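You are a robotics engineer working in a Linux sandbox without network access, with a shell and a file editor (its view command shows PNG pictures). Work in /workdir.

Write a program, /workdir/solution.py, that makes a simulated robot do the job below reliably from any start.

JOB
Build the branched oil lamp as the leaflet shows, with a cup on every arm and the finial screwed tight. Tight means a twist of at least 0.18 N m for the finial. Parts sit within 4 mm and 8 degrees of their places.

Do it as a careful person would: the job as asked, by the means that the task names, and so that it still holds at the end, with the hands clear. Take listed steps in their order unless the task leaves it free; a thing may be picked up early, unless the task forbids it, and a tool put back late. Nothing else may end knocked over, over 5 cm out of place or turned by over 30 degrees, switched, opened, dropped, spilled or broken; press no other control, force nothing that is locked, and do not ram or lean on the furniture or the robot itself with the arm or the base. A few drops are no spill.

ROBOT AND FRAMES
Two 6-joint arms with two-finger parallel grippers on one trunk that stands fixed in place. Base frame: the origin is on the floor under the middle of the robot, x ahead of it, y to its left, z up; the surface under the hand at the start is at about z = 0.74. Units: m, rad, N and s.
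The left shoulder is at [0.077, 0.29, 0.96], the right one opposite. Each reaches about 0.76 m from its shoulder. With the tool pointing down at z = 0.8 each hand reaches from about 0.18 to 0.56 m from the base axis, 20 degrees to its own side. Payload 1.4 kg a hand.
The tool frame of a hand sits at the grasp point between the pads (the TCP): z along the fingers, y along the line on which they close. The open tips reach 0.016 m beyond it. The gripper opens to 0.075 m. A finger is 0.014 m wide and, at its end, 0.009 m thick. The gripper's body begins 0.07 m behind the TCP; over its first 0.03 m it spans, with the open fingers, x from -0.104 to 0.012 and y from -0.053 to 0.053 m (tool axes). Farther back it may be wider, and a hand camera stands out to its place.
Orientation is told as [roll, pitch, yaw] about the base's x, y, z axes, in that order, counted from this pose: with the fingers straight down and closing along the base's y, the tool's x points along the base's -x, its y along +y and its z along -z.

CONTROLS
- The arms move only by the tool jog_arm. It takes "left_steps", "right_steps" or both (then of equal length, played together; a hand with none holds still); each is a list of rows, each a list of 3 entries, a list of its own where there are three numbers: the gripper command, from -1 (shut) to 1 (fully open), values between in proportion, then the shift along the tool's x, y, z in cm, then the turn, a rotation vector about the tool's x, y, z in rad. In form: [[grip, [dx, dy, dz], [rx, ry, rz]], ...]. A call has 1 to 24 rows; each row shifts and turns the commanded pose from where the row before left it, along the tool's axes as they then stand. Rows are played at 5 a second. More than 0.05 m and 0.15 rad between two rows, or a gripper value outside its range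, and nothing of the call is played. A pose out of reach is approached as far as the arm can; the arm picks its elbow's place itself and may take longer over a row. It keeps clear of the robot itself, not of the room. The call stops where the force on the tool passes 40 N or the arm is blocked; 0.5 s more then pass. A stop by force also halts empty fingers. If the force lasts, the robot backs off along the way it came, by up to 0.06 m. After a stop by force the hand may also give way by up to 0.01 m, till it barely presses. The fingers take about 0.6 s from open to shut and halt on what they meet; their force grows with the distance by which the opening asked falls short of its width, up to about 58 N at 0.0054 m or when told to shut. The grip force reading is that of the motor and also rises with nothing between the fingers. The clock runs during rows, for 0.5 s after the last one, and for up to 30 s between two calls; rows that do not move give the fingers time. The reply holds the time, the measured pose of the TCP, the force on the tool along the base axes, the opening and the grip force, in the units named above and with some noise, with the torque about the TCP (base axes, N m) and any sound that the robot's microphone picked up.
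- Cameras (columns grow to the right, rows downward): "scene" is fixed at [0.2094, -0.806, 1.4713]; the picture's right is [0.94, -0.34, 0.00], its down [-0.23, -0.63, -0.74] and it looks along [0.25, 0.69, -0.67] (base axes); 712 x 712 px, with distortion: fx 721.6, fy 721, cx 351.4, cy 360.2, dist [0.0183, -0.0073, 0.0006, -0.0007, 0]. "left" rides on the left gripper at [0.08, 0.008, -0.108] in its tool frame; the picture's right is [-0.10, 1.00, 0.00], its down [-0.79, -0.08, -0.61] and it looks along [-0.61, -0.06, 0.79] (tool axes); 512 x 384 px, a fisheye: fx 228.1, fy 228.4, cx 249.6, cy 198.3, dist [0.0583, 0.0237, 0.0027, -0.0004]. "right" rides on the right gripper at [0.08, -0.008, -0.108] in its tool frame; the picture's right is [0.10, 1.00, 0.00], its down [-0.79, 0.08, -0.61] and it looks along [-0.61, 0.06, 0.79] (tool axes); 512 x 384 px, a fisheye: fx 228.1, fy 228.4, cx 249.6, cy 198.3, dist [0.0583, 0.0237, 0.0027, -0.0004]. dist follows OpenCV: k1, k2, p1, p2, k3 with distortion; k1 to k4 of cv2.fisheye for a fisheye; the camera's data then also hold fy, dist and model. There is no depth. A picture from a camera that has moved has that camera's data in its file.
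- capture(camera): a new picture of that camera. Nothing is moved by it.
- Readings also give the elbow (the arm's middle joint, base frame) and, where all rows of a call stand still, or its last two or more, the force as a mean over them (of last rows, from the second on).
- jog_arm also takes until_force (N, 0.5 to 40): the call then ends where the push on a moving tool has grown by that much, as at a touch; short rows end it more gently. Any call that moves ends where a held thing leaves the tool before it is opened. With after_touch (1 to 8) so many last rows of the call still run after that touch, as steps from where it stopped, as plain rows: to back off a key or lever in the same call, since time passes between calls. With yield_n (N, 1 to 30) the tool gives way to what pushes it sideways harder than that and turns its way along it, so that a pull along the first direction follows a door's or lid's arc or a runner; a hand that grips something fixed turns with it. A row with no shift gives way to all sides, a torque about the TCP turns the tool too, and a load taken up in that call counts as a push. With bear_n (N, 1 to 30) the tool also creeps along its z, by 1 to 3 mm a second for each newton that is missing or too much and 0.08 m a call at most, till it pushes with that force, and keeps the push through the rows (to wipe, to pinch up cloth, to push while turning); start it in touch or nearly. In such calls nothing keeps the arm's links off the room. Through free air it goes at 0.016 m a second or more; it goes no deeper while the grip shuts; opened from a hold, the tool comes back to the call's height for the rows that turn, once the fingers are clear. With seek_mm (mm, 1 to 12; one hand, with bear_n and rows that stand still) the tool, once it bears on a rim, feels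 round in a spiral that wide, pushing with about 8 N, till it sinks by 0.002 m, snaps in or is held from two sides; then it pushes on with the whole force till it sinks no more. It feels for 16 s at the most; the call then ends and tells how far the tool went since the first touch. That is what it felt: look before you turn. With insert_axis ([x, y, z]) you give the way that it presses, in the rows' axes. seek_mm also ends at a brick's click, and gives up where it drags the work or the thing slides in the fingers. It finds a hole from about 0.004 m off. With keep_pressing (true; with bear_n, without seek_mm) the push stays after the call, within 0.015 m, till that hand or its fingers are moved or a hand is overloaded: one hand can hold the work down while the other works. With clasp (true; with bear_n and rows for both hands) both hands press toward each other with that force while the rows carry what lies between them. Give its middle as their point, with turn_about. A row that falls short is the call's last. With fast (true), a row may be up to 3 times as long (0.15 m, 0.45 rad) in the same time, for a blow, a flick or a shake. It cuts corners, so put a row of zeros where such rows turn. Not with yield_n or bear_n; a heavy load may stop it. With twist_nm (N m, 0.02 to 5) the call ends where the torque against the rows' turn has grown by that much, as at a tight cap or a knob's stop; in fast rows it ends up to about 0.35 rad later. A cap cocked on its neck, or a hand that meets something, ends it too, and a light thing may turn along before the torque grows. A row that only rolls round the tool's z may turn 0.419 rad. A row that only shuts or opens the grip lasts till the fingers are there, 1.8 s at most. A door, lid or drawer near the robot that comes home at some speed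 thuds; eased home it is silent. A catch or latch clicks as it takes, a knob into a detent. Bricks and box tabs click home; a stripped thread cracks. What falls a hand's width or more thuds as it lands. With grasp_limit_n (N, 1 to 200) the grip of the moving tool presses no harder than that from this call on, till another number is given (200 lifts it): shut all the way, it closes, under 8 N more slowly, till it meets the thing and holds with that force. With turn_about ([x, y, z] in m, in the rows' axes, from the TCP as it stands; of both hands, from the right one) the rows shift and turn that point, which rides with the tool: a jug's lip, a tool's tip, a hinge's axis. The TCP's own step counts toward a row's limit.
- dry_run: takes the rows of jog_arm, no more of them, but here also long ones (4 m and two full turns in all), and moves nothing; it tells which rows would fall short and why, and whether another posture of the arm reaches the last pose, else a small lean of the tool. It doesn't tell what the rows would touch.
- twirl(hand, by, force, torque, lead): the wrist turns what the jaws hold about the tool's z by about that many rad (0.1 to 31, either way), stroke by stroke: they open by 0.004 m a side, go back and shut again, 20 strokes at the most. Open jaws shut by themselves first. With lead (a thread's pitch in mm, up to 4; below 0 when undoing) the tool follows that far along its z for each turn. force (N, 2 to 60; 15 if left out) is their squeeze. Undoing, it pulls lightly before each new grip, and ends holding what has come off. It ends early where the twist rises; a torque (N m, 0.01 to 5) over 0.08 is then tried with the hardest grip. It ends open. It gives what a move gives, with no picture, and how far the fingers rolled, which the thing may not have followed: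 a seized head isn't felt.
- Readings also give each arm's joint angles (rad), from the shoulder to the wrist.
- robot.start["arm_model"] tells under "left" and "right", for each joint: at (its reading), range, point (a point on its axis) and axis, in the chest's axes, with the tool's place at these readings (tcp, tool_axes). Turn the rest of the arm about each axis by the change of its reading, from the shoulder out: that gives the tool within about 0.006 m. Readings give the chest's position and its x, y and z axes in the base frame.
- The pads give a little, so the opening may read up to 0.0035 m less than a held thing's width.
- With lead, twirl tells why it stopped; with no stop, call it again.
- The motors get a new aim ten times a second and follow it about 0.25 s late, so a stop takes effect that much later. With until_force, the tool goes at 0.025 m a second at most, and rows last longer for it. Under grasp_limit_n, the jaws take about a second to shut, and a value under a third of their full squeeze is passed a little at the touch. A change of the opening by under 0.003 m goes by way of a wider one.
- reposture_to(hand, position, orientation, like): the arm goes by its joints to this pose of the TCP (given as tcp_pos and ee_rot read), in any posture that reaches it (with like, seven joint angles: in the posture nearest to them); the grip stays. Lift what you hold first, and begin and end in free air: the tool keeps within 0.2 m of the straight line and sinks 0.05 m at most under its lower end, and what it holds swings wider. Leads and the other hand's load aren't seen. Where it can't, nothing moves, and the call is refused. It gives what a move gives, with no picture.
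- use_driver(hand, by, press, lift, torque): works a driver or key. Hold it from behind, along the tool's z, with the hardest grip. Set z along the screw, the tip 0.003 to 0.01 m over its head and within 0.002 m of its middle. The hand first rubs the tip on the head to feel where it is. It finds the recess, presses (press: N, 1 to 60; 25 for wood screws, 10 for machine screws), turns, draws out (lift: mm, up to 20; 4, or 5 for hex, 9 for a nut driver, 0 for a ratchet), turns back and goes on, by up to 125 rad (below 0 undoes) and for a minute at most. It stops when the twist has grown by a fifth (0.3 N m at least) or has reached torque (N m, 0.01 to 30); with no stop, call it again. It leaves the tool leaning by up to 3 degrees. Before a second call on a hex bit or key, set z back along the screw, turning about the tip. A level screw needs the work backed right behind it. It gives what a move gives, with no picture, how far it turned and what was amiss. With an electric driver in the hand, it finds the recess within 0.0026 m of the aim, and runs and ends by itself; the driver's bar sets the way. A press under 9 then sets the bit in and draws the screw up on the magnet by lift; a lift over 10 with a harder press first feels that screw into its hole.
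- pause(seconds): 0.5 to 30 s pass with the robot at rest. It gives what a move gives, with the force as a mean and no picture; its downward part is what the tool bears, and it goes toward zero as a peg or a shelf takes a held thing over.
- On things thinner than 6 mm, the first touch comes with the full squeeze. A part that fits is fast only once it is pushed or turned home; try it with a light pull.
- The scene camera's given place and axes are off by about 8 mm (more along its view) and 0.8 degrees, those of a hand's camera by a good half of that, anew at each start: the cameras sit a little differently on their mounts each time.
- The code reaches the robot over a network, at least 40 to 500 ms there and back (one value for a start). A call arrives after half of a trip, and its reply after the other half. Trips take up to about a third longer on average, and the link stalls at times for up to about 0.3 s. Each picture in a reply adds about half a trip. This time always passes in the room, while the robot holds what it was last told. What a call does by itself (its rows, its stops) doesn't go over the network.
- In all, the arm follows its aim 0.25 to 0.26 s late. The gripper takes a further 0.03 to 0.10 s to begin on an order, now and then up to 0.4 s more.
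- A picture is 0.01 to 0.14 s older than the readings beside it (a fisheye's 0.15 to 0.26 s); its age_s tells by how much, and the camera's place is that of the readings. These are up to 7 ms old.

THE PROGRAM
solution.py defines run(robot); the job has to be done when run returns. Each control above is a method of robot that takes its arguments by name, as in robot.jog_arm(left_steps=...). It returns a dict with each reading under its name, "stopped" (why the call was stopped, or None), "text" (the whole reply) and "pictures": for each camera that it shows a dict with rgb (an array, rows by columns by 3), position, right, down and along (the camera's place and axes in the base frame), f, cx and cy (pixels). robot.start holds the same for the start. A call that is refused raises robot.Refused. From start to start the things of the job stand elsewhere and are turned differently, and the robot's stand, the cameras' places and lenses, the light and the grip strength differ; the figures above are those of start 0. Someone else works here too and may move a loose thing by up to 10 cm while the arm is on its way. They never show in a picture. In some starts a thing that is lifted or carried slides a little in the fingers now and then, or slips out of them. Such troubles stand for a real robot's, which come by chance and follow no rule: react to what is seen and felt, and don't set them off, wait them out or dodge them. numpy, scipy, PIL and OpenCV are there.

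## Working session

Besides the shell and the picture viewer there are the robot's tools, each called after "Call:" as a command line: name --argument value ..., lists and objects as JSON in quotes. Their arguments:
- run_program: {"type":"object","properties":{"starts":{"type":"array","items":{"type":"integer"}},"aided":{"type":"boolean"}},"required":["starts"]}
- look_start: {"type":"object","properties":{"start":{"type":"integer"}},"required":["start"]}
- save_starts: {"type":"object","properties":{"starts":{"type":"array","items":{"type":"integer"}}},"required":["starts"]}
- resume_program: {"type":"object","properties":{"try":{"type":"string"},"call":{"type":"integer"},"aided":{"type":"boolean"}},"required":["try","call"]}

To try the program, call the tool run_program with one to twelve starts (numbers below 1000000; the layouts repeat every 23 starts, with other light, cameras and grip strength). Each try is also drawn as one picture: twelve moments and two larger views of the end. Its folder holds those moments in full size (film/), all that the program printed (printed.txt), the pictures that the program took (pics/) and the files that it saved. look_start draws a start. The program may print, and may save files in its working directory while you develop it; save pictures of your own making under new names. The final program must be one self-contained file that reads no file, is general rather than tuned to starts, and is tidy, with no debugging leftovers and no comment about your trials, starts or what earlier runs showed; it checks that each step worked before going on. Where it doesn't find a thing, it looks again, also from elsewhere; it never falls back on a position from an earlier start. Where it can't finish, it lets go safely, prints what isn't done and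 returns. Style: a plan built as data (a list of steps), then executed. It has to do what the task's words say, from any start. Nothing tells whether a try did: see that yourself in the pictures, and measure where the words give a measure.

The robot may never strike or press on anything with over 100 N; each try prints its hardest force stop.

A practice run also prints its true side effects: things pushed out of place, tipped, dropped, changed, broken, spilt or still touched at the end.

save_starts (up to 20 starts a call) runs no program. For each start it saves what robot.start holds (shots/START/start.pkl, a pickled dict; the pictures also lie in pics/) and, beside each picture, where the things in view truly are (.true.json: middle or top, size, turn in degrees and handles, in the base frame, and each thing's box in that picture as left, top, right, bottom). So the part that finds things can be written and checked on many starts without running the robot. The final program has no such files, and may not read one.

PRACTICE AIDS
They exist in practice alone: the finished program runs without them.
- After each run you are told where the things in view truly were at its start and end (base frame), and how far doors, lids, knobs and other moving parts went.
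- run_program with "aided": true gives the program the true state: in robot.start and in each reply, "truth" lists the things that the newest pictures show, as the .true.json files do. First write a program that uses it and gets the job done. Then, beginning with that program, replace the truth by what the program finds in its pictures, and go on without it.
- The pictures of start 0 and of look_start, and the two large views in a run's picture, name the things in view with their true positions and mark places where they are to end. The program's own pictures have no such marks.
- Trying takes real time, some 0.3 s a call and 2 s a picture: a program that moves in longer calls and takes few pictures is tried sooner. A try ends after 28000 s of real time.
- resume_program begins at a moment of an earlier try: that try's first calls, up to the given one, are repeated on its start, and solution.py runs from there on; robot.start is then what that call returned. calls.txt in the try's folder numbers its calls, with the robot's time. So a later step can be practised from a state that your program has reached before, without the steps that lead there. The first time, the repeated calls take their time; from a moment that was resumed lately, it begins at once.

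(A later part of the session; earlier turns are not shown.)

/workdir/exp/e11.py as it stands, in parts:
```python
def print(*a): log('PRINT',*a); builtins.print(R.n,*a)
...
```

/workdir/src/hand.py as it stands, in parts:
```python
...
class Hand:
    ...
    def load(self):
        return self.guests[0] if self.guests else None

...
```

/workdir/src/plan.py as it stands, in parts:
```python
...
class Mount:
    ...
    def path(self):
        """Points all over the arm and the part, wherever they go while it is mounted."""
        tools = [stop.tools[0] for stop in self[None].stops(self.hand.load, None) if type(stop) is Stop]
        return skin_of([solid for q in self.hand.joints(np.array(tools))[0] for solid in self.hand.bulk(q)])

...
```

```bash
cd /workdir; cat src/skills.py src/job.py
```

```text
# ---------------------------------------------------------------- taking and putting

FIRM, LIGHT = 30, 12                # grip forces
LIFT = 13                           # how much of the lamp's weight a hand takes, within its payload
SEATED = spread((0.6, 0.6, 1.5), (2, 2, 4))


@contextmanager
def retreating(retreat):
    """Gets a hand out of a tight place before a trouble is passed on."""
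    try:
        yield
    except Trouble:
        retreat()
        raise


def in_hand(hand, thing, place):
    """Makes a thing the hand's own. Between the pads it may slide and swing; it rolls only in a loose hold."""
    degrees = (1, 4, 1) if hand.hold.firm else (8, 6, 8) if thing.kind in HUBS else (2, 5, 2)
    thing.put(hand, place, spread((2, 0.7, 2), degrees, inv(hand.tool) @ place))


def reach_for(bench, hand, thing, grasp):
    """Brings the open fingers round a thing, by what the hand's camera shows."""
    hand.grip(grasp.opening)
    bench.go(hand, drawn_back(thing.place @ grasp.start, STANDOFF))
    with retreating(lambda: hand.glide(drawn_back(thing.place @ grasp.start, STANDOFF))):
        for back in (0.02, 0.0):
            views = [bench.eyes.look(hand)] + [hand.other.view] * bool(thing.host)
            gone = [] if thing.host else bench.gone(views[0])
            if thing not in gone and not bench.confirm(thing, views) and bench.brass_at(thing, views)[0] < 0.45:
                gone.append(thing)
            for lost in gone * (not thing.host):
                bench.lose(lost)
            if gone:
                raise Trouble(f'the {gone[0].kind} is not where it was')
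            if thing is bench.lamp:
                bench.refit(thing.family[:2], views, True)
            hand.settle(drawn_back(thing.place @ grasp.start, back), 0.002 if back else 0.0012)


def take_hold(hand, thing, grasp, force=FIRM):
    place = thing.place @ grasp.start @ inv(grasp.tools)
    place = moved(place, -apply(inv(hand.tool) @ place, grasp.pinch)[1] * hand.tool[:3, 1])
    hand.grip(0.0, grasp_limit_n=force)
    log('  width %.1f of %.1f' % (hand.width * 1e3, grasp.width * 1e3))
    if not -0.005 < hand.width - grasp.width < 0.003:
        hand.grip(grasp.opening)
        hand.glide(drawn_back(hand.tool, STANDOFF))
        raise Trouble(f'the fingers did not close on the {thing.kind} as they should')
    hand.hold = grasp
    in_hand(hand, thing, place)


def see_hold(bench, hand, others=()):
    """Finds how a part sits in the fingers; tells whether the pictures show it there."""
    thing = hand.load
    if hand.width < 0.003:
        raise Slip(thing)
    hand.sure = bench.confirm(thing, [bench.eyes.look(hand), *others])
    return hand.sure


def check_hold(bench, hand, others=()):
    if not see_hold(bench, hand, others):
        raise Trouble(f'the {hand.load.kind} does not sit in the fingers as it should')


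def pick(bench, hand, thing, grasp):
    reach_for(bench, hand, thing, grasp)
    take_hold(hand, thing, grasp)
    hand.glide(moved(hand.tool, 0.04 * EZ))
    check_hold(bench, hand)


def let_go(hand, place, host=None):
    """Eases a part's weight on to the table or its host, opens the fingers and draws them back."""
    hand.contact = hand.weight * EZ
    with suppress(Slip):
        hand.glide(hand.tool)
        hand.grip(hand.hold.width + SLACK)
    hand.contact, hand.bias, hand.opening = np.zeros(3), np.zeros(6), hand.hold.width + SLACK
    if host:
        hand.load.put(host, place, SEATED)
    else:
        hand.load.lay(place)
    hand.glide(drawn_back(hand.tool, 0.045))


def put_down(bench, hand, place, lean):
    """Sets a part down on the table, and finds where it has come to rest."""
    thing = hand.load
    bench.go(hand, moved(place, 0.03 * EZ) @ hand.grasp)
    if see_hold(bench, hand):
        hand.settle(moved(place, 0.006 * EZ) @ hand.grasp, 0.002)
    hand.glide(moved(place, -0.002 * EZ) @ hand.grasp, 0.004)
    if lean:
        touch = thing.shape.skin[(thing.shape.skin @ place[2, :3]).argmin()]
        place = place @ shift(*touch) @ pose(spin(0, np.sign(place[2, 1]) * lean)) @ shift(*-touch)
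        place[2, 3] = TABLE - (thing.shape.skin @ place[2, :3]).min()
    let_go(hand, place)
    if not hand.sure or not bench.confirm(thing, [bench.eyes.look(hand)]):
        bench.lose(thing)
        bench.find_missing()


def drag(hand, start, end):
    """Slides the held lamp from one place on the table to another, with most of its weight in the hand."""
    way = (end - start)[:3, 3]
    hand.contact = (hand.weight - LIFT) * (EZ - 0.5 * way / max(np.linalg.norm(way), 0.01))
    hand.follow([between(start, end, s) @ hand.grasp for s in np.linspace(0, 1, 3 + pieces(np.linalg.norm(way), 0.01))])
    log('  slid', untwist(inv(end @ hand.grasp) @ hand.tool) * U, hand.force, hand.width)


def feel_yaw(hand, place, grasp):
    """Turns the place of the lamp as its square rod is turned, by the rod's widths from three bearings."""
    bearings, widths, yaws = [], [], np.radians(np.arange(-45, 45, 0.5))
    for turn in (-0.25, 0.25, 0.0):
        hand.grip(0.02)
        hand.glide(place @ pose(spin(2, turn)) @ grasp, shake=True)
        hand.grip(0.0, grasp_limit_n=LIGHT)
        x, y = (inv(place) @ hand.tool)[:2, 1]
        bearings, widths = bearings + [np.arctan2(y, x)], widths + [hand.width]
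    off = yaws[:, None] - bearings
    misses = widths - 0.008 * (np.abs(np.cos(off)) + np.abs(np.sin(off)))
    best = (misses.var(1) + 0.3 * misses.mean(1) ** 2).argmin()
    log('  felt', np.array(bearings), np.array(widths) * 1e3, np.degrees(yaws[best]), misses[best] * 1e3)
    return place @ pose(spin(2, yaws[best]))


def slide(bench, hand, grasp, goal):
    """Slides the lamp over the table by its rod. It turns only while it slides, so a long turn takes some swaying."""
    def standing():
        place = foot.place
        return pose(swing(place[:3, 2], EZ) @ place[:3, :3], np.r_[apply(place, grasp.pinch)[:2], TABLE])

    foot = bench.lamp
    reach_for(bench, hand, foot, grasp)
    take_hold(hand, foot, grasp, 200)
    start = standing()
    distance, turn = gap(start, goal)
    sways = [(-1) ** k * SWAY for k in range(int(np.ceil((turn / 5 - distance) / 0.04)))]
    corners = np.array([start[:3, 3]] + [goal[:3, 3] + sway for sway in sways + [0]])
    along = np.r_[0, np.cumsum(np.linalg.norm(np.diff(corners, axis=0), axis=1) + 0.001)]
    for corner, share in zip(corners[1:], along[1:] / along[-1]):
        drag(hand, standing(), pose(between(start, goal, share)[:3, :3], corner))
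    for _ in range(2):
        if gap(standing(), goal)[0] > 0.01:
            drag(hand, standing(), goal)
    place, hand.contact = standing(), hand.weight * EZ
    hand.glide(hand.tool)
    let_go(hand, feel_yaw(hand, place, inv(place) @ hand.tool) if hand.width > 0.0083 else place)
    bench.yaw_known = True
    bench.align_lamp()


def hand_over(bench, giver, take, place):
    taker, thing = giver.other, giver.load
    bench.go(giver, place @ giver.grasp)
    check_hold(bench, giver)
    reach_for(bench, taker, thing, take)
    take_hold(taker, thing, take)
    giver.grip(giver.hold.width + SLACK)
    giver.glide(drawn_back(giver.tool, 0.05))
    check_hold(bench, taker, [bench.eyes.look(giver)])
    bench.park(giver)


# ---------------------------------------------------------------- mounting

PITCH, TIGHT = 1.25, 0.3            # the finial's thread (mm) and the twist that it gets (N m)
GAP = 0.003                         # how far above its host a part is lined up
TAPS = 0.0007 * np.sqrt(np.arange(18))[:, None] * spin(2, 2.4 * np.arange(18))[:, :, 0]       # where to try, round the aim


def watch_seat(bench, way, view):
    """A low picture of a seat by the free hand, across the line of sight of another picture, and out of the way."""
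    other = unit((view.at[:3, 3] - way.mouth) * (1, 1, 0))
    return bench.watch(way.hand.other, way.mouth, lambda toward: -2.5 * (toward @ other) ** 2 - 4 * (toward[:, 2] - 0.3) ** 2,
                       0.12, 0.035, Obstacles((way.path(), 0.004)))


def line_up(bench, way, watchers):
    """Brings a held part just over its seat, by pictures that show both; gives the hands that now watch the seat."""
    hand, host, thing = way.hand, way.hosts, way.hand.load
    views = [bench.eyes.glance(each) for each in [hand] + watchers]
    views += watch_seat(bench, way, views[-1])
    things = [thing, host] + [host.host] * (host.kind in HUBS)
    for doubtful in (thing, host, None):
        seen = bench.refit(things, views, True, way.mouth)
        if min(borne_out(seen[thing]), borne_out(seen[host])) > 0.45:
            break
        if doubtful and borne_out(seen[doubtful]) <= 0.45:
            bench.confirm(doubtful, views)
    log('  off', untwist(inv(host.place @ way.seats) @ thing.place) * U - [0, 0, lead(way.kind) * 1000, 0, 0, 0])
    if borne_out(seen[thing]) < 0.35:
        hand.sure = False
        raise Trouble(f'the {thing.kind} does not sit in the fingers as it should')
    if borne_out(seen[host]) < 0.25:
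        bench.lose(bench.lamp)
        raise Trouble(f'the {host.kind} is not where it was')
    hand.settle(way.aim(lead(way.kind) + GAP), 0.001)
    return [hand.other] * (len(views) > 1)


def enter(way):
    """Taps a part on its host, here and there about its aim, till it goes in; tells whether it did."""
    top = lead(way.kind)
    for aside in TAPS:
        way.hand.follow([moved(way.aim(top + height), aside) for height in (GAP, GAP, 0, -0.003, -0.006)])
        log('  tap', aside[:2] * 1e3, (way.hand.tool - way.aim(top))[:3, 3] * 1e3)
        if way.height < top - 0.003:
            return True
    return False


def sink(way, height):
    """Lowers a part to a height over its seat, stretch by stretch, wiggling it where it sticks; tells whether it got there."""
    for _ in range(12):
        goal = max(height, way.height - 0.02)
        way.hand.glide(way.aim(goal), 0.005, shake=goal == height)
        if way.height > goal + 0.007:
            turns = [pose(spin(2, yaw)) for yaw in (0.1, 0.2, 0.1, 0, -0.1, -0.2, -0.1, 0)]
            way.hand.follow([way.aim(goal + 0.005, turn) for turn in turns], True)
            log('  wiggled', (way.height - goal) * 1e3)
        if goal == height or way.height > goal + 0.012:
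            break
    return way.height < height + 0.007


def lift_off(way, height):
    """Lifts a part off its seat, stretch by stretch; tells whether it came."""
    for _ in range(12):
        way.hand.glide(way.aim(min(way.height + 0.025, height)), 0.006)
        if way.height > height - 0.004:
            return True
    return False


def plug(bench, way, watchers):
    """Pushes an arm's peg down its socket, or a cup down its pin; tells whether the pictures show it there."""
    sink(way, -0.003)
    bench.refit([way.hand.load, way.hosts], [bench.eyes.glance(each) for each in [way.hand] + watchers], True, way.mouth)
    log('  plugged', untwist(inv(way.hosts.place @ way.seats) @ way.hand.load.place) * U)
    return way.height < 0.003


def thread(bench, way, watchers):
    """Lowers a part down the rod; tells whether it went."""
    hand, thing = way.hand, way.hand.load
    if way.pivot:
        if not sink(way, way.turning):
            return False
        place, grasp = thing.place, hand.hold.as_held(hand)
        hand.grip(0.0, grasp_limit_n=LIGHT)
        hand.follow([place @ grasp.pivoted(s * way.pivot).tools for s in np.linspace(0, 1, 12)])
        hand.grip(0.0, grasp_limit_n=FIRM)
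        in_hand(hand, thing, place)
        bench.confirm(thing, [bench.eyes.glance(hand)])
    return sink(way, way.drop - 0.001) or bool(way.pivot)


def screw(bench, way, watchers):
    """Sets the finial on the thread and turns it till it is tight."""
    hand = way.hand
    for _ in range(4):
        hand.call('twirl', hand=hand.side, by=31, force=20, torque=TIGHT, lead=PITCH)
        hand.command = hand.reading
        log('  twirl', hand.reply['stopped'], said(hand.reply), hand.tool[:3, 3] - way.aim(0)[:3, 3])
        if hand.reply['stopped']:
            return True
    return True


def sits(bench, thing, views):
    """Whether the pictures show a part on its seat."""
    if not views or not bench.confirm(thing, views):
        return False
    off = inv(thing.seat) @ thing.at
    log('  sits', untwist(off) * U)
    return np.linalg.norm(off[:3, 3]) < 0.003 and off[2, 2] > np.cos(np.radians(7))


def check_seat(bench, thing, views):
    """Makes sure that a part is on its seat, with a closer look if these pictures leave a doubt."""
    if not sits(bench, thing, views):
        thing.at = thing.seat
        if not sits(bench, thing, bench.look_round(thing.middle, (-0.8, 0.0, 0.8), 0.5, 0.12, 0.04)):
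            host = thing.host
            bench.lose(thing)
            raise Trouble(f'the {thing.kind} does not sit on the {host.kind}')


def insert(bench, way):
    """Gets a held part from over its seat on to it, in several tries; gives the hands that watch."""
    finish, watchers = screw if way.kind == 'finial' else thread if way.kind in HEIGHTS else plug, line_up(bench, way, [])
    for _ in range(4):
        watchers = line_up(bench, way, watchers)
        if enter(way) and finish(bench, way, watchers):
            return watchers
        if not lift_off(way, lead(way.kind) + GAP):
            return watchers
    raise Trouble(f'the {way.kind} does not go on the {way.hosts.kind}')


def seat(bench, way):
    """Mounts the part that a hand holds, lets it go, and checks that it sits right."""
    hand, host, thing, above = way.hand, way.hosts, way.hand.load, lead(way.kind) + hover(way.kind)
    bench.go(hand, way.aim(above))
    check_hold(bench, hand)
    watchers = []
    with retreating(lambda: lift_off(way, above)), suppress(Slip):
        watchers = insert(bench, way)
    log('  end', untwist(inv(host.place @ way.seats) @ thing.place) * U)
    thing.seat = way.seats
    let_go(hand, host.place @ thing.seat, host)
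    check_seat(bench, thing, [bench.eyes.glance(each) for each in [hand] + watchers])


# ---------------------------------------------------------------- the steps of the job

def cheapest(plans):
    return min(plans, key=lambda plan: plan[0], default=None)


def stage(bench, thing, zones=(), grace=0.0):
    """Puts a part in a free and handy place, outside the lamp's room and these zones; tells whether there was a way."""
    zones = lamp_zones(bench) + list(zones)
    if thing.host is None:
        best = cheapest((cost, hand, grasp) for hand in bench.hands
                        for cost, grasp, _, _ in plan_stagings(bench, hand, thing, zones, grace))
        if not best:
            return False
        pick(bench, best[1], thing, best[2])
    best = cheapest(plan_stagings(bench, thing.host, thing, zones))
    if not best:
        raise Trouble(f'there is no room to put the {thing.kind} down')
    put_down(bench, thing.host, *best[2:])
    return True


def clear_one(bench, zones, but=None):
    """Takes one part out of some zones, the deepest that can be taken; tells whether there was one."""
    depths = {thing: leeway(zones, skin_of([thing.solid])).min() for thing in bench.loose() if thing is not but}
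    return any(stage(bench, thing, zones) for thing in sorted(depths, key=depths.get) if depths[thing] < 0)


def find_parts(bench):
    """Finds all parts. One that does not sit surely in the fingers is put down, to be found anew."""
    if bench.eyes.map is None:
        bench.survey()
    bench.find_missing()
    if bench.missing()['foot']:
        raise Trouble('the foot is not to be seen')
    for thing in bench.held():
        if not thing.host.sure:
            stage(bench, thing)


def place_foot(bench):
    """Clears the workplace and the way there, and slides the foot to it. Once parts are on it, less will do."""
    for attempt in range(5):
        distance, turn = (0.05, 0.4) if bench.mounted('dish') or attempt > 2 else (0.02, 0.25)
        if bench.yaw_known and np.linalg.norm(bench.lamp.at[:3, 3] - workplace(bench)) < distance and askew(bench.lamp.at) < turn:
            return
        for thing in bench.held():
            stage(bench, thing)
        for _ in range(16):
            if not clear_one(bench, lamp_zones(bench)):
                break
        best = cheapest((cost, hand, grasp, end) for hand in bench.hands for cost, grasp, end in plan_slides(bench, hand))
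        if best:
            slide(bench, *best[1:])
    if not bench.mounted('cross hub'):
        raise Trouble('the foot has not come to its place')


def advance(bench, thing):
    """Takes a part one move further on a way to its seat, by one hand or by both; tells whether there was such a way."""
    hands = [thing.host] if thing.host else sorted(bench.hands, key=lambda hand: np.linalg.norm(shoulder(hand.side) - thing.middle))
    direct = cheapest(plan for hand in hands for plan in plan_direct(bench, hand, thing))
    if direct:
        if thing.host:
            seat(bench, direct[1])
        else:
            pick(bench, direct[1].hand, thing, direct[1].grasps)
        return True
    for giver in hands * bool(thing.kind in HUBS or thing.place[2, 2] < 0.9 or thing.host):
        passing = plan_pass(bench, giver, thing)
        if passing:
            if thing.host:
                hand_over(bench, giver, *passing[1:])
            else:
                pick(bench, giver, thing, passing[0])
            return True
    return False


def make_way(bench, things):
    """Moves something so that one of these parts may get to its seat; tells whether anything could be moved."""
    if bench.held():
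        return stage(bench, bench.held()[0])
    return (clear_one(bench, lamp_zones(bench))
            or any(stage(bench, thing, grace=grace) for grace in (0.0, 0.002, 0.004) for thing in things)
            or any(clear_one(bench, [approach_zone(thing)], thing) for thing in things))


def mount(bench, kind, count):
    """Brings the number of parts of a kind on the lamp up to this count."""
    for _ in range(14):
        if len(bench.mounted(kind)) >= count:
            return
        things = bench.held() or sorted(bench.loose(kind), key=lambda thing: np.linalg.norm(thing.middle - bench.lamp.middle))
        if not any(advance(bench, thing) for thing in things if thing.kind == kind) and not make_way(bench, things):
            raise Trouble(f'no {kind} can be taken')
    raise Trouble(f'the {kind} does not get to its seat')


def inspect(bench):
    """Makes sure that all cups are still on their arms, and takes the hands away."""
    views = bench.look_round(apply(bench.lamp.at, 0.16 * EZ), (-0.9, 0.0, 0.9), 0.6, 0.22, 0.12)
    for cup in bench.mounted('cup'):
        check_seat(bench, cup, views)
    for hand in bench.hands:
        bench.park(hand)


LEAFLET = [('dish', 1), ('short baluster', 1), ('cross hub', 1), ('long arm', 4), ('cup', 4), ('tall baluster', 1),
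           ('straight hub', 1), ('short arm', 2), ('cup', 2), ('bowl', 1), ('finial', 1)]
ORDER = [kind for kind, count in LEAFLET for _ in range(count)]
PLAN = ([('find the parts', find_parts, ()), ('place the foot', place_foot, ())]
        + [(f'mount {kind} {ORDER[:k + 1].count(kind)} of {COUNTS[kind]}', mount, (kind, ORDER[:k + 1].count(kind)))
           for k, kind in enumerate(ORDER)]
        + [('inspect the lamp', inspect, ())])
SETBACKS = 6                        # how often one step may go wrong


def leave(bench):
    """Puts down what the hands hold, and takes them away."""
    for hand in bench.hands:
        try:
            if hand.load:
                stage(bench, hand.load)
            bench.park(hand)
        except (Trouble, hand.robot.Refused) as trouble:
            print(f'leaving: {trouble}')


def carry_out(bench, plan):
    """Carries out the steps in order. After a setback it begins again: a step that is already done costs nothing."""
    setbacks, done = [0] * len(plan), 0
    while done < len(plan):
        name, step, arguments = plan[done]
        try:
            step(bench, *arguments)
            done += 1
        except (Trouble, bench.eyes.robot.Refused) as trouble:
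            print(f'{name}: {trouble}')
            if isinstance(trouble, Slip):
                bench.lose(trouble.thing)
            setbacks[done] += 1
            if setbacks[done] == SETBACKS:
                leave(bench)
                return [name for name, _, _ in plan[done:]]
            if setbacks[done] % 2 == 0:
                for hand in bench.hands:
                    hand.sure = False
            done = 0
    return []


def run(robot):
    undone = carry_out(Bench(robot), PLAN)
    print('Not done: ' + ', '.join(undone) if undone else 'The lamp is built.')
```

```bash
cd /workdir; cat exp/dbg.py exp/fin.py exp/e11.py; cat src/fit.py; cat lg.sh
```

```text
import pickle, time, io, os, sys, traceback, builtins
np.set_printoptions(precision=2,suppress=True,linewidth=170)
U=np.array([1000]*3+[57.3]*3)
class Counting:
    def __init__(s,robot,n=0): s._r,s.n,s.start,s.Refused,s.last=robot,n,robot.start,robot.Refused,robot.start; s.wait=0; s.t=0
    def __getattr__(s,name):
        f=getattr(s._r,name)
        def call(**k):
            t=time.time(); s.n+=1; s.last=f(**k); s.wait+=time.time()-t; s.t=s.last.get('t',s.t)
            if s.last.get('truth'): s.truth=s.last['truth']
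            if s.last.get('stopped'): log('   STOP',name,s.last['stopped'][:70])
            return s.last
        return call
R=None; LOGF=open('log.txt','w'); T0=time.time()
def log(*a): builtins.print('%d|%.0f'%(R.n,R.t),*a,file=LOGF,flush=True)
def statics():
    d={('shape',k):v for k,v in SHAPES.items()}; d['robot',]=R
    d.update({('class',k):v for k,v in globals().items() if isinstance(v,type) and v.__module__==Thing.__module__})
    return d
def checkpoint(name,obj):
    ids={id(v):k for k,v in statics().items()}
    class P(pickle.Pickler):
        def persistent_id(s,o): return ids.get(id(o))
    for h in obj[0].hands:
        h.reply=None
        if h.view:
            for k in ('clear','shades','brass','evidence'): h.view.__dict__.pop(k,None)
        h.lens._grid=None
    import gzip
    with gzip.open(f'ck_{name}.pkl','wb',1) as f: P(f).dump((R.n,obj))
    log('checkpoint',name,'real %.0f wait %.0f cpu %.0f'%(time.time()-T0,R.wait,time.process_time()))
def restore(path):
    d=statics()
    class Un(pickle.Unpickler):
        def persistent_load(s,k): return d[k]
    import gzip
    R.n,obj=Un(gzip.open(path,'rb')).load()
    for h in obj[0].hands:
        pass
    return obj
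def overlay(s,px=256,half=None):
    T=s.relative(); c=apply(T,s.shape.middle); half=half or min(max(s.shape.radius*1.2,0.03),0.07)
    if s.shape is SHAPES['rod']: c,half=apply(T,np.array([0,0,0.19])),0.04
    if s.focus is not None: c,half=apply(T,s.focus),0.035
    z=unit(c); y=unit(EY-z*(z@EY)); x=np.cross(y,z)
    u,w=np.meshgrid(*[np.linspace(-half,half,px)]*2)
    im=cv2.remap(s.view.rgb,s.view.lens.project(c+u[...,None]*x+w[...,None]*y).astype(np.float32),None,cv2.INTER_CUBIC)
    if s.count:
        d=apply(T,s.shape.edges[s.index,0]); d=d*(np.linalg.norm(c)/(d@z))[:,None]
        for a,b in ((np.c_[d@x,d@y]+half)*(px-1)/2/half).round().astype(int):
            if 0<=a<px and 0<=b<px: im[b,a]=(0,255,0)
    return im
def snap(seen,tag=''):
    ims=[overlay(s) for S in seen.values() for s in S if s.count]
    if ims:
        im=np.hstack(ims[:6]).copy(); cv2.putText(im,f'{R.n} {tag}',(3,14),0,0.45,(0,255,255),1); os.makedirs('ov',exist_ok=True); cv2.imwrite(f'ov/{R.n:04d}{tag}.jpg',im[...,::-1])
_refit=Bench.refit
def refit(self,things,views,*a,**k):
    before={t:t.place for t in things}; seen=_refit(self,things,views,*a,**k)
    log('  fit',' | '.join('%s %s l=%.2f s=%s'%(t.kind,(np.r_[t.middle-apply(before[t],t.shape.middle),rotvec(t.place[:3,:3]@before[t][:3,:3].T)]*U).round(1),likeness(S),','.join('%.2f/%d'%(s.support,s.count) for s in S)) for t,S in seen.items()),'loc',[int(v.marks is not None) for v in views])
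    snap(seen); return seen
Bench.refit=refit
def tool_pose(pitch=0,yaw=0,p=(0,0,0),roll=0):
    return pose(spin(2,np.radians(yaw))@spin(1,-np.radians(pitch))@spin(0,np.radians(roll))@DOWN,p)
def truth(name): return [(t['centre'],t['yaw'],t['tilt']) for t in getattr(R,'truth',[]) if name in t['name']]
def said(r): return [l for l in r['text'].split('\n') if not l.startswith(('left_','right_','chest','truth','t:'))]
MOVES=[]
_play=Hand.play
def play(self,aims,rest=0,**o):
    q0,c0=self.q,inverse(self.side,self.command)[0]; r=_play(self,aims,rest,**o)
    MOVES.append(dict(n=R.n,side=self.side,c0=c0,q0=q0,c=inverse(self.side,self.command)[0],q=self.q,rows=len(aims),rest=rest,o=o,stop=r,load=self.load and self.load.kind,F=self.force))
    if 'bear_n' in o: log('   bear',said(self.reply))
    return r
Hand.play=play
_settle=Hand.settle; _glide=Hand.glide; SET=[]
def settle(self,tool,*a,**k):
    SET[:]=[0]
    try: _settle(self,tool,*a,**k)
    finally: log('   settle',*SET[1:]); SET[:]=[]
def glide(self,tool,*a,**k):
    r=_glide(self,tool,*a,**k); e=((self.tool[:3,3]-tool[:3,3])*1e3).round(1)
    if SET: SET.append(e)
    else: log('   glide',e,'F',self.force.round(0),'w %.1f'%(self.width*1e3))
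    return r
Hand.settle,Hand.glide=settle,glide
VIEWS=[]; _look=Eyes.glance
def look(self,hand):
    v=_look(self,hand); model=hand.linkage.tool(hand.q)@hand.linkage.mount
    v.n=R.n; VIEWS.append(dict(n=R.n,side=hand.side,q=hand.q,load=hand.load and hand.load.kind,model=model,at=v.at,info=v.information,loc=v.marks is not None and len(v.marks[0])))
    os.makedirs('views',exist_ok=True); cv2.imwrite(f'views/{R.n:04d}.png',np.dstack([v.rgb[...,::-1],255-v.hidden.astype(np.uint8)]))
    return v
Eyes.glance=look
GAUGE=[]
def gauge(bench):
    A,B=[],[]
    for t in R.start['truth'] if 'truth' in R.start else []:
        c=np.array(t['centre']); near=[x for x in bench.things if x.standing and x.kind.split()[-1] in t['name'] and np.linalg.norm(x.middle[:2]-c[:2])<0.035]
        if near: A.append(c[:2]); B.append(near[0].middle[:2])
    if len(A)>3: GAUGE[:]=[cv2.estimateAffinePartial2D(np.array(A),np.array(B),method=cv2.LMEDS)[0]]
def true_off(thing):
    c=[np.r_[GAUGE[0]@np.r_[t['centre'][:2],1],t['centre'][2]] for t in getattr(R,'truth',[]) if GAUGE and thing.kind.split()[-1] in t['name']]
    return min([((thing.middle-p)*1e3).round(1) for p in c],key=lambda d:np.linalg.norm(d[:2]),default=None)
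def run(robot):
    global R
    R=Counting(robot)
    try: main(R)
    except Exception: log(traceback.format_exc()); builtins.print('EXC',traceback.format_exc()[-300:])
    pickle.dump(MOVES,open('moves.pkl','wb')); pickle.dump(VIEWS,open('views.pkl','wb'))
    log('end real %.0f wait %.0f cpu %.0f'%(time.time()-T0,R.wait,time.process_time()))
STACK_ONLY=(25,26,29)
_seat=seat
def seat(bench,way):
    if way.kind!='finial': return _seat(bench,way)
    hand,rod,thing=way.hand,way.hosts,way.hand.load; bowl=bench.mounted('bowl')[0]; top=lead('finial')
    log(' > finial',hand.side,'pinch',hand.hold.as_held(hand).pinch*1e3,'depth',hand.hold.as_held(hand).depth*1e3,'q',np.degrees(hand.q))
    bench.go(hand,way.aim(top+hover('finial'))); check_hold(bench,hand)
    watchers=line_up(bench,way,line_up(bench,way,[]))
    def see(tag):
        views=[bench.eyes.glance(each) for each in [hand]+watchers]
        bench.refit([thing,bowl],views,True,way.mouth)
        log('  FIN',tag,'on rod',untwist(inv(rod.place@way.seats)@thing.place)*U,'over bowl',(thing.place-bowl.place)[:3,3]*1e3-[0,0,36.6],'tool',(hand.tool[:3,3]-rod.place[:3,3])*1e3,'F',hand.force,'w %.1f'%(hand.width*1e3),'q',np.degrees(hand.q).round(1))
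    see('above')
    for k,aside in enumerate(TAPS[:4]):
        hand.follow([moved(way.aim(top+height),aside) for height in (GAP,GAP,0,-0.003,-0.006)])
        log('  tap',aside[:2]*1e3,(hand.tool-way.aim(top))[:3,3]*1e3,hand.force)
    hand.follow([way.aim(top+height) for height in (GAP,GAP,0,-0.003,-0.005)],True); see('rest')
    grasp=hand.grasp; place=thing.place; thing.seat=way.seats
    for k in range(9):
        before=hand.reading; lagging=hand.command[:3,3]-hand.reading[:3,3]
        hand.call('twirl',hand=hand.side,by=9.4,force=20,torque=TIGHT,lead=PITCH)
        log('  twirl',hand.reply['stopped'],said(hand.reply),'moved',untwist(inv(before)@hand.reading)*U,'lag',lagging*1e3,'torque',hand.reply[hand.side+'_torque'])
        stopped=hand.reply['stopped']; hand.command=moved(hand.reading,lagging); hand.opening=hand.width
        if k==0: thing.put(rod,place,spread((0.8,0.8,2.5),(3,3,4)))
        see('twirl %d'%k)
        if stopped or 'tight' in hand.reply['text'].split('truth')[0]: break
    r0=hand.reading; hand.play([hand.command@pose(spin(2,a)) for a in (0.01,-0.01,0.005,0)],1); log('  idle',untwist(inv(r0)@hand.reading)*U)
    hand.grip(0.0,grasp_limit_n=200); r0=hand.reading; log('  regrip w %.1f'%(hand.width*1e3),hand.reply[hand.side+'_torque'])
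    hand.play([hand.command@pose(spin(2,0.04*a)) for a in range(1,13)],0,twist_nm=0.2)
    log('  twist test',said(hand.reply),untwist(inv(r0)@hand.reading)*U,hand.reply[hand.side+'_torque'])
    hand.grip(0.042); see('end'); hand.glide(drawn_back(hand.tool,0.03))
    check_seat(bench,thing,[bench.eyes.glance(each) for each in [hand]+watchers])
def print(*a): log('PRINT',*a); builtins.print(R.n,*a)
def traced(name):
    f=globals()[name]
    def g(*a,**k):
        t=time.process_time()
        d=[x.side if isinstance(x,Hand) else '%s%s'%(x.kind,(x.middle*1e3).round()) if isinstance(x,Thing) else '%s %s pivot %.2f drop %.3f tilt %.0f'%(x.hand.side,x.kind,x.pivot,x.drop,np.degrees(np.arccos(-x.aim(0)[2,2] if x.hand.load else 1))) if isinstance(x,Mount) else 'grasp pinch %s z %s d %.1f'%((x.pinch*1e3).round(),x.tools[:3,2],x.depth*1e3) if isinstance(x,Grasps) else '' for x in a]
        if not name.startswith('plan'): log(' >',name,*[x for x in d if x])
        r=f(*a,**k)
        if name.startswith('plan'): log(' ',name,*[x for x in d if x],'cpu %.1f'%(time.process_time()-t),len(r) if isinstance(r,list) else r is not None)
        return r
    globals()[name]=g
for name in 'pick put_down slide hand_over seat plan_direct plan_pass plan_stagings plan_slides'.split(): traced(name)
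_search=Bench.search
def search(self,views,low,high):
    old=list(self.things); _search(self,views,low,high)
    log(' search',len(views),'found',[(t.kind,(t.middle*1e3).round().tolist(),round(float(t.likeness),2)) for t in self.things if t not in old][:3],'missing',{k:v for k,v in self.missing().items() if v})
Bench.search=search
import resource
def logged(bench,name,step):
    def g(*a):
        n=R.n; log('==',name)
        try: step(*a)
        except Trouble:
            if R.n>n and len(CK)<7: CK.append(1); checkpoint(str(R.n),(bench,))
            raise
        if R.n>n:
            log('   done real %.0f cpu %.0f rss %d'%(time.time()-T0,time.process_time(),resource.getrusage(resource.RUSAGE_SELF).ru_maxrss//1024))
            if not CK and step is find_parts: CK.append(1); gauge(bench); checkpoint('boot',(bench,))
            if bench.lamp: log('   true off',[(t.kind,true_off(t)) for t in bench.lamp.family if t.kind=='foot' or t.kind in name])
        if time.time()-T0>LIMIT: raise RuntimeError('time is up')
    return g
CK=[]; SETBACKS=4; LIMIT=4800
START=int(os.getcwd().split('start')[-1].split('/')[0]) if 'start' in os.getcwd() else -1
def main(robot):
    bench=Bench(robot); plan=PLAN
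    log('cwd',os.getcwd())
    if START in STACK_ONLY: plan=[p for p in PLAN if 'arm' not in p[0] and 'cup' not in p[0]]
    undone=carry_out(bench,[(n,logged(bench,n,s),a) for n,s,a in plan])
    print('undone',undone[:1],len(undone))
_missing=Bench.find_missing; SWEEPS=[0]
def find_missing(self):
    if any(self.missing().values()): SWEEPS[0]+=1
    if time.time()-T0>LIMIT: raise RuntimeError('time is up')
    _missing(self)
Bench.find_missing=find_missing


# ---------------------------------------------------------------- fitting shapes to pictures

WIDE = (8, 5, 3, 2)                 # how far (pixels) edges are sought, round by round, from a poor first guess
SWEPT = (12, 5, 3, 2)               # the same, if the first round sweeps the whole shape over the picture


class Sighting:
    """A shape in a picture. Its pose in the camera is a chain of uncertain poses, some of them inverted.

    Given a focus, a point of the shape, the edges near it count most."""

    def __init__(self, view, shape, chain, blockers=(), brass=True, focus=None):
        self.view, self.shape, self.chain, self.blockers, self.brass = view, shape, chain, blockers, brass
        self.focus, self.support, self.count = focus, 0.0, 0

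    def links(self):
        return [inv(link.at) if inverted else link.at for link, inverted in self.chain]

    def relative(self):
        T = np.eye(4)
        for link in self.links():
            T = T @ link
        return T

    def choose(self, most=400):
        """Picks the edge samples that the camera should see: outlines and sharp creases."""
        T, edges, lens = self.relative(), self.shape.edges, self.view.lens
        eye = inv(T)[:3, 3]
        facing = np.einsum('nki,ni->nk', edges[:, 2:], unit(eye - edges[:, 0]))
        rim = facing[:, 0] * facing[:, 1] < 0
        index = np.nonzero(rim | (self.shape.sharp & (facing.min(1) > 0.2)))[0]
        index = index[sample(self.view.clear, lens.project(apply(T, edges[index, 0]))) > 0.9]
        index = index[np.linspace(0, len(index) - 1, min(len(index), most)).astype(int)]
        outward = unit(edges[index, 2] + edges[index, 3])
        keep = ~self.shape.hides(edges[index, 0] + 0.0004 * outward, eye)
        index, outward = index[keep], outward[keep]
        for shape, at in self.blockers:
            if not len(index):
                break
            back = inv(at) @ self.view.at
            keep = ~shape.hides(apply(back @ T, edges[index, 0] + 0.001 * outward), back[:3, 3], 0.0007)
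            index, outward = index[keep], outward[keep]
        self.index, self.outward, self.rim = index, outward, rim[index]

    def search(self, reach, sweep=False):
        """Looks across each chosen edge, this many pixels each way, for the edge in the picture; or for all at once."""
        T, edges, lens = self.relative(), self.shape.edges[self.index], self.view.lens
        at, rates = pixel_rates(lens, apply(T, edges[:, 0]))
        along, out = (np.einsum('nij,nj->ni', rates, d @ T[:3, :3].T) for d in (edges[:, 1], self.outward))
        across = unit(along[:, ::-1] * (1, -1) + 1e-9)
        across *= np.where((across * out).sum(1) < 0, -1, 1)[:, None]
        self.across, self.share = across, np.minimum(np.linalg.norm(along, axis=1) * 0.002 / 3, 1)
        if self.focus is not None:
            self.share /= 1 + (np.linalg.norm(edges[:, 0] - self.focus, axis=1) / 0.04) ** 2
        outline = self.rim & self.brass
        if sweep:
            at, reach = at + self.sweep(at, reach, outline), 4
        offsets = np.arange(-np.ceil(reach) - 2, np.ceil(reach) + 2.1, 0.5)
        line = (at[:, None] + offsets[:, None] * across[:, None]).reshape(-1, 2)
        shade = sample(self.view.shades, line).reshape(len(at), len(offsets), 4)
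        offset, self.strength, self.bare = locate_edges(shade, offsets, reach, outline)
        self.found = at + offset[:, None] * across

    def sweep(self, at, reach, outline):
        """The shift (pixels) that lays all the edges at once best on those of the picture."""
        shifts = np.mgrid[-reach:reach + 1, -reach:reach + 1].reshape(2, -1).T
        inner, outer = (sample(self.view.shades, (at + side * self.across + shifts[:, None]).reshape(-1, 2)) for side in (-1, 1))
        rise = (inner - outer).reshape(len(shifts), len(at), 4)
        score = np.minimum(np.linalg.norm(rise[..., :3], axis=-1) / 0.15, 1) + outline * rise[..., 3]
        return shifts[np.argmax(score @ self.share / (self.share.sum() + 3) - 0.15 * (shifts ** 2).sum(1) / reach ** 2)]

    def misses(self):
        """How far (pixels) the model's edges lie from the found ones, and the rates of that for each link."""
        links, X = self.links(), self.shape.edges[self.index, 0]
        inner = []
        for link in links[::-1]:
            inner.append(X)
            X = apply(link, X)
        at, rates = pixel_rates(self.view.lens, X)
        row, J = np.einsum('ni,nij->nj', self.across, rates), []
        for (_, inverted), link, local in zip(self.chain, links, inner[::-1]):
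            if inverted:
                J.append(-np.c_[row, np.cross(apply(link, local), row)])
            row = row @ link[:3, :3]
            if not inverted:
                J.append(np.c_[row, np.cross(local, row)])
        return ((at - self.found) * self.across).sum(1), J


def locate_edges(shade, offsets, reach, outline):
    """The likeliest edge on each line of samples: its offset, its strength, and whether brass ends there."""
    rise = shade[:, 2:] - shade[:, :-2]
    offsets, n = offsets[1:-1], np.arange(len(shade))
    brass = shade[..., 3]
    bare = outline & (brass[:, len(offsets) // 2:].min(1) < 0.3) & (brass[:, :len(offsets) // 2 + 2].max(1) > 0.6)
    fading = np.sqrt(2 * np.maximum(-rise[..., 3], 0) * np.maximum(rise[..., 2] - rise[..., 1], 0))
    score = np.where(bare[:, None], fading, np.linalg.norm(rise[..., :3], axis=-1))
    peak = (score[:, 1:-1] >= score[:, :-2]) & (score[:, 1:-1] > score[:, 2:]) & (np.abs(offsets[1:-1]) <= reach)
    rank = np.sqrt(score[:, 1:-1]) * peak * np.exp(-(offsets[1:-1] / reach) ** 2)
    k = rank.argmax(1) + 1
    low, top, high = score[n, k - 1], score[n, k], score[n, k + 1]
    fraction = np.clip((low - high) / (2 * (low + high) - 4 * top - 1e-9), -0.5, 0.5)
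    return offsets[k] + 0.5 * fraction, top * peak[n, k - 1], bare


def fit(sightings, reaches=(5, 3, 2), sweep=False):
    """Moves all uncertain poses of the sightings till the edges agree; updates what is known of them."""
    unknowns = list({id(link): link for s in sightings for link, _ in s.chain}.values())
    place = {id(link): slice(6 * k, 6 * k + 6) for k, link in enumerate(unknowns)}
    priors = [link.at for link in unknowns]
    for reach in reaches:
        for s in sightings:
            s.choose()
        sightings = [s for s in sightings if len(s.index)]
        for s in sightings:
            s.search(reach, sweep and reach == reaches[0])
        for scale in (reach / 2, reach / 3, reach / 4):
            H, pull = np.zeros((6 * len(unknowns),) * 2), np.zeros(6 * len(unknowns))
            for link, prior in zip(unknowns, priors):
                k = place[id(link)]
                H[k, k], pull[k] = link.information, link.information @ untwist(inv(prior) @ link.at)
            for s in sightings:
                miss, rates = s.misses()
                J = np.zeros((len(miss), len(pull)))
                for (link, _), rate in zip(s.chain, rates):
                    J[:, place[id(link)]] += rate
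                trust = np.clip(s.strength / np.where(s.bare, 0.12, 0.08), 0, 1) ** 2
                weight = s.share * trust / (1 + (miss / scale) ** 2) ** 2 / np.where(s.bare, 0.7, 0.8) ** 2
                H += J.T @ (J * weight[:, None])
                pull += J.T @ (miss * weight)
                s.count, s.support = len(miss), (trust * (np.abs(miss) < 0.9)).sum() / max(len(miss), 1)
            step = -np.linalg.solve(H, pull)
            for link in unknowns:
                link.at = link.at @ twist(step[place[id(link)]])
    doubt = np.linalg.inv(H)
    for link in unknowns:
        link.information = np.linalg.inv(doubt[place[id(link)], place[id(link)]])


def borne_out(sightings):
    """The share of a fitted thing's edges that the pictures show; a half where too little of it can be seen."""
    return (sum(s.support * s.count for s in sightings) + 6) / (sum(s.count for s in sightings) + 12)
#!/bin/bash
# lg.sh RUN from to [grep -v pattern]
awk -F'|' -v a=$2 -v b=$3 '$1+0>=a && $1+0<=b' /workdir/runs/$1*/log.txt | grep -v "== \|checkpoint\|done real" | grep -v "${4:-zzzz}" | cut -c1-${W:-210}
```

```bash
cd /workdir; for s in 29 28; do echo "#### $s"; awk '/> finial/{p=1} p' runs/023_start$s/log.txt | grep -v "settle\|glide\|== \|  fit" | cut -c1-420 | head -32; done
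```

```text
#### 29
418|951  > finial right pinch [-2.57  0.77  7.25] depth 10.685784410293198 q [-13.76  62.13  51.8   65.13  89.64  92.47]
425|968   off [-2.58  6.41 10.66  0.84  1.57 -0.32]
431|981   off [ 1.24  3.   -1.43  0.44  0.9  -0.06]
434|985   FIN above on rod [ 2.77 -5.32 12.18 -0.42 -0.19 -0.12] over bowl [-1.08  6.26 12.51] tool [  1.58   4.15 241.21] F [-0.5 -0.4 -2.1] w 25.6 q [  40.8   14.9   87.2   75.7   91.  -102.5]
435|988   tap [0. 0.] [ 0.41 -0.36 -3.16] [2.3 1.2 0.9]
436|990   tap [-0.52  0.47] [-2.07  0.75 -5.7 ] [1.7 1.7 1.7]
437|991   tap [ 0.09 -0.99] [-0.74 -0.88 -5.15] [ 2.3  2.2 -0.1]
438|993   tap [0.74 0.96] [ 0.76  1.26 -3.33] [3.2 0.5 3.2]
441|998   FIN rest on rod [-0.3   1.68  3.03  0.41  0.24  0.04] over bowl [-0.13 -1.29  3.15] tool [  1.58  -2.58 232.45] F [ 1.1  0.9 -1.3] w 25.6 q [  40.2   14.5   89.5   74.3   91.2 -103.3]
442|1037    STOP twirl the arm has no room for the strokes
442|1037   twirl the arm has no room for the strokes ['stops so far: 2', 'fingers rolled: 3.718', 'strokes: 5', 'stopped: the arm has no room for the strokes'] moved [  -0.41    7.41    3.71    0.46    0.49 -125.91] lag [4.1  3.32 2.33] torque [-0.14, 0.07, 0.02]
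444|1037   FIN twirl 0 on rod [-0.53  2.14  3.    0.42  0.38  0.17] over bowl [-0.01 -2.01  3.3 ] tool [ -0.44  -4.28 228.18] F [4.8 3.4 2.9] w 26.7 q [ 26.2  10.5  95.2  72.   90.4 116.8]
445|1040   idle [ 0.17 -0.96  1.36  0.   -0.28 -0.18]
446|1041   regrip w 26.3 [0.01, 0.09, 0.04]
447|1044   twist test ["right joints allow a turn about the tool's z of: [0.0, -4.189]", 'stops so far: 2'] [-2.49  1.22  0.03  1.77  2.65  1.95] [-0.18, -0.22, 0.07]
450|1046   FIN end on rod [-0.54  2.22  2.8   0.29  0.63  0.5 ] over bowl [-0.04 -2.1   3.85] tool [ -0.18  -4.69 228.21] F [0.94 0.33 0.16] w 42.0 q [ 24.5  10.6  95.8  71.7  87.2 116.7]
453|1048   sits [-0.77  2.21  4.    2.36  3.93  0.4 ]
461|1069   sits [ 2.47 -1.27  5.94 -0.74  1.38 -9.11]
461|1069 checkpoint 461 real 758 wait 665 cpu 58
559|1262    done real 880 cpu 71 rss 359
559|1262    true off [('foot', array([  3.9,  -0.7, -96.8]))]
651|1449    done real 990 cpu 81 rss 359
651|1449    true off [('foot', array([  3.9,  -0.7, -96.8]))]
652|1452 end real 992 wait 874 cpu 81
#### 28
1082|2378  > finial right pinch [-3.44 -3.84  7.46] depth 13.433594818933893 q [-33.46  37.14  96.6   45.72  90.68  43.6 ]
1089|2394   off [-7.74  0.07 10.74 -1.89  2.49 -0.16]
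1096|2410   off [ 1.76  0.22  3.53  0.77 -1.55 -0.27]
1099|2414   FIN above on rod [ 1.67  1.12 13.1  -0.2   0.31 -0.14] over bowl [-1.47  1.7  13.21] tool [  1.11  -0.68 241.98] F [ 1.4  1.  -0.1] w 26.1 q [  40.7   14.6   88.1   75.7   93.2 -100.2]
1100|2416   tap [0. 0.] [-0.65  0.03 -2.18] [4.8 5.6 7. ]
1101|2418   tap [-0.52  0.47] [-0.57  0.12 -2.07] [2.4 1.9 3.9]
1102|2420   tap [ 0.09 -0.99] [-0.07 -0.57 -1.65] [0.5 1.7 3.7]
1103|2422   tap [0.74 0.96] [-0.04  0.45 -1.68] [3.  3.4 5.9]
1106|2427   FIN rest on rod [ 1.19  0.02  7.09 -0.25 -0.11 -0.09] over bowl [-0.33  1.52  7.52] tool [  1.98  -1.34 236.75] F [0.2 1.3 0.3] w 25.9 q [  40.2   14.3   89.6   74.2   92.8 -100.8]
1107|2470    STOP twirl the force on the tool changed by as much as was asked; the commanded p
1107|2470   twirl the force on the tool changed by as much as was asked; the commanded pose is now the measured one ['stopped: the force on the tool changed by as much as was asked; the commanded pose is now the measured one', 'fingers rolled: 3.683', 'strokes: 3'] moved [   1.18   -2.62  -25.42   -0.02   -0.88 -128.42] lag [ 2.28  1.13 -0.21] torque [0.01, -0.04, 0.01]
1109|2470   FIN twirl 0 on rod [ 0.8  -0.03  6.22 -1.32  0.32  0.77] over bowl [-0.22  1.03  6.81] tool [ -1.68   1.04 262.88] F [ 0.   0.2 -0.1] w 74.6 q [ 26.9  12.9  84.7  80.5  92.3 117.5]
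1110|2472   idle [-0.51  0.14 -0.68 -0.17  0.11  0.01]
1111|2474   regrip w 0.1 [0.02, 0.0, -0.07]
1112|2477   twist test ["right joints allow a turn about the tool's z of: [0.0, -4.189]"] [-6.84  3.77  0.74  1.41  2.77  2.69] [0.04, -0.02, 0.03]
1115|2478   FIN end on rod [ 0.25  0.14  6.28 -1.07  2.95  1.66] over bowl [-0.33  0.21  7.33] tool [  3.66  -6.96 271.03] F [-1.51  0.47  1.22] w 41.7 q [ 23.8  11.4  85.4  79.8  89.4 117.6]
1118|2480   sits [-0.   -0.12  5.34 -2.02  3.23  2.66]
1125|2495   sits [ 2.09 -0.37  3.28 -0.81  0.73 -0.02]
1125|2495 checkpoint 1125 real 1850 wait 1671 cpu 130
1221|2687    done real 1980 cpu 143 rss 722
1221|2687    true off [('foot', array([  3.7,  -2.8, -96.8]))]
1311|2853    done real 2089 cpu 152 rss 759
1311|2853    true off [('foot', array([  3.7,  -2.8, -96.8]))]
1345|2926    done real 2140 cpu 157 rss 759
1345|2926    true off [('foot', array([  3.7,  -2.8, -96.8]))]
1346|2947 end real 2165 wait 1944 cpu 174
```

```bash
cd /workdir; ls runs/023_start29 runs/023_start29/ov | tail -50; cat runs/023_start29/printed.txt | tail -20; python3 - <<'E'
import json
d=json.load(open('/workdir/shots/0/pics/000_scene.true.json')) if __import__('os').path.exists('/workdir/shots/0/pics/000_scene.true.json') else None
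print(str(d)[:1500])
E
```

```text
0208.jpg
0212.jpg
0215.jpg
0218.jpg
0224.jpg
0235.jpg
0245.jpg
0250.jpg
0253.jpg
0257.jpg
0260.jpg
0263.jpg
0270.jpg
0281.jpg
0291.jpg
0295.jpg
0298.jpg
0303.jpg
0306.jpg
0309.jpg
0315.jpg
0329.jpg
0333.jpg
0336.jpg
0340.jpg
0343.jpg
0346.jpg
0353.jpg
0363.jpg
0367.jpg
0370.jpg
0374.jpg
0377.jpg
0380.jpg
0387.jpg
0397.jpg
0401.jpg
0405.jpg
0411.jpg
0414.jpg
0418.jpg
0422.jpg
0425.jpg
0431.jpg
0434.jpg
0441.jpg
0444.jpg
0450.jpg
0453.jpg
0461.jpg
mount dish 1 of 1: the right hand was held up
mount dish 1 of 1: the right hand was held up
mount short baluster 1 of 1: the short baluster slipped out of the fingers
mount finial 1 of 1: the right hand was held up
mount finial 1 of 1: the finial does not sit on the rod
mount finial 1 of 1: no finial can be taken
mount finial 1 of 1: no finial can be taken
undone ['mount finial 1 of 1'] 2
{'time_s': 0.0, 'things': [{'name': 'lamp foot', 'centre': [0.49, -0.04, 0.849], 'size': [0.146, 0.146, 0.218], 'yaw': -90.0, 'tilt': 0, 'foot_top_z': [0.74, 0.958], 'box': [297, 239, 394, 396]}, {'name': 'drip dish', 'centre': [0.699, -0.294, 0.751], 'size': [0.123, 0.12, 0.022], 'yaw': 126.0, 'tilt': 0, 'foot_top_z': [0.74, 0.762], 'box': [510, 406, 603, 476]}, {'name': 'short baluster', 'centre': [0.441, -0.484, 0.755], 'size': [0.036, 0.036, 0.03], 'yaw': -53.0, 'tilt': 0, 'foot_top_z': [0.74, 0.77], 'box': [427, 609, 461, 645]}, {'name': 'cross hub', 'centre': [0.481, -0.2, 0.749], 'size': [0.058, 0.058, 0.018], 'yaw': -50.0, 'tilt': 0, 'foot_top_z': [0.74, 0.758], 'box': [357, 413, 402, 454]}, {'name': 'long lamp arm', 'centre': [0.521, 0.146, 0.747], 'size': [0.1, 0.019, 0.049], 'yaw': -10.0, 'tilt': 81, 'foot_top_z': [0.734, 0.76], 'box': [295, 282, 355, 295]}, {'name': 'oil cup', 'centre': [0.377, -0.016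, 0.754], 'size': [0.041, 0.041, 0.028], 'yaw': -92.0, 'tilt': 0, 'foot_top_z': [0.74, 0.768], 'box': [254, 347, 282, 375]}, {'name': 'long lamp arm', 'centre': [0.684, 0.34, 0.747], 'size': [0.1, 0.019, 0.049], 'yaw': 108.0, 'tilt': 81, 'foot_top_z': [0.734, 0.76], 'box': [359, 197, 392, 231]}, {'name': 'oil cup', 'centre': [0.461, 0.231, 0.754], 'size': [0.041, 0.041, 0.028], 'yaw': -161.0, 'tilt': 0, 'foot_top_z': [0.74, 0.768], 'box': [265, 254, 288, 270]}, {'name': 'long lamp arm', 'centre': [0.677, 0.215, 0.748], 'size': [0.1, 0.019, 0.049], 'yaw': 133.0, 'tilt'
```

```bash
cd /workdir; cat ovs.py; python3 ovs.py 023 28:1099,1106,1109,1115 29:434,441,444,450 w=768
```

```text
import cv2,numpy as np,glob,sys
# ovs.py RUN start:n,n,n ... [-w width]
run=sys.argv[1]; rows=[]; W=512
for a in sys.argv[2:]:
    if a.startswith('w='): W=int(a[2:]); continue
    s,ns=a.split(':')
    for n in ns.split(','):
        for f in sorted(glob.glob(f'/workdir/runs/{run}_start{s}/ov/{int(n):04d}*.jpg'))[:1]:
            im=cv2.imread(f)[:,:W]; rows.append(np.pad(im,((0,0),(0,W-im.shape[1]),(0,0))))
k=max(1536//W,1)
while len(rows)%k: rows.append(rows[0]*0)
cv2.imwrite('v/m.png',np.vstack([np.hstack(rows[i:i+k]) for i in range(0,len(rows),k)]))
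```

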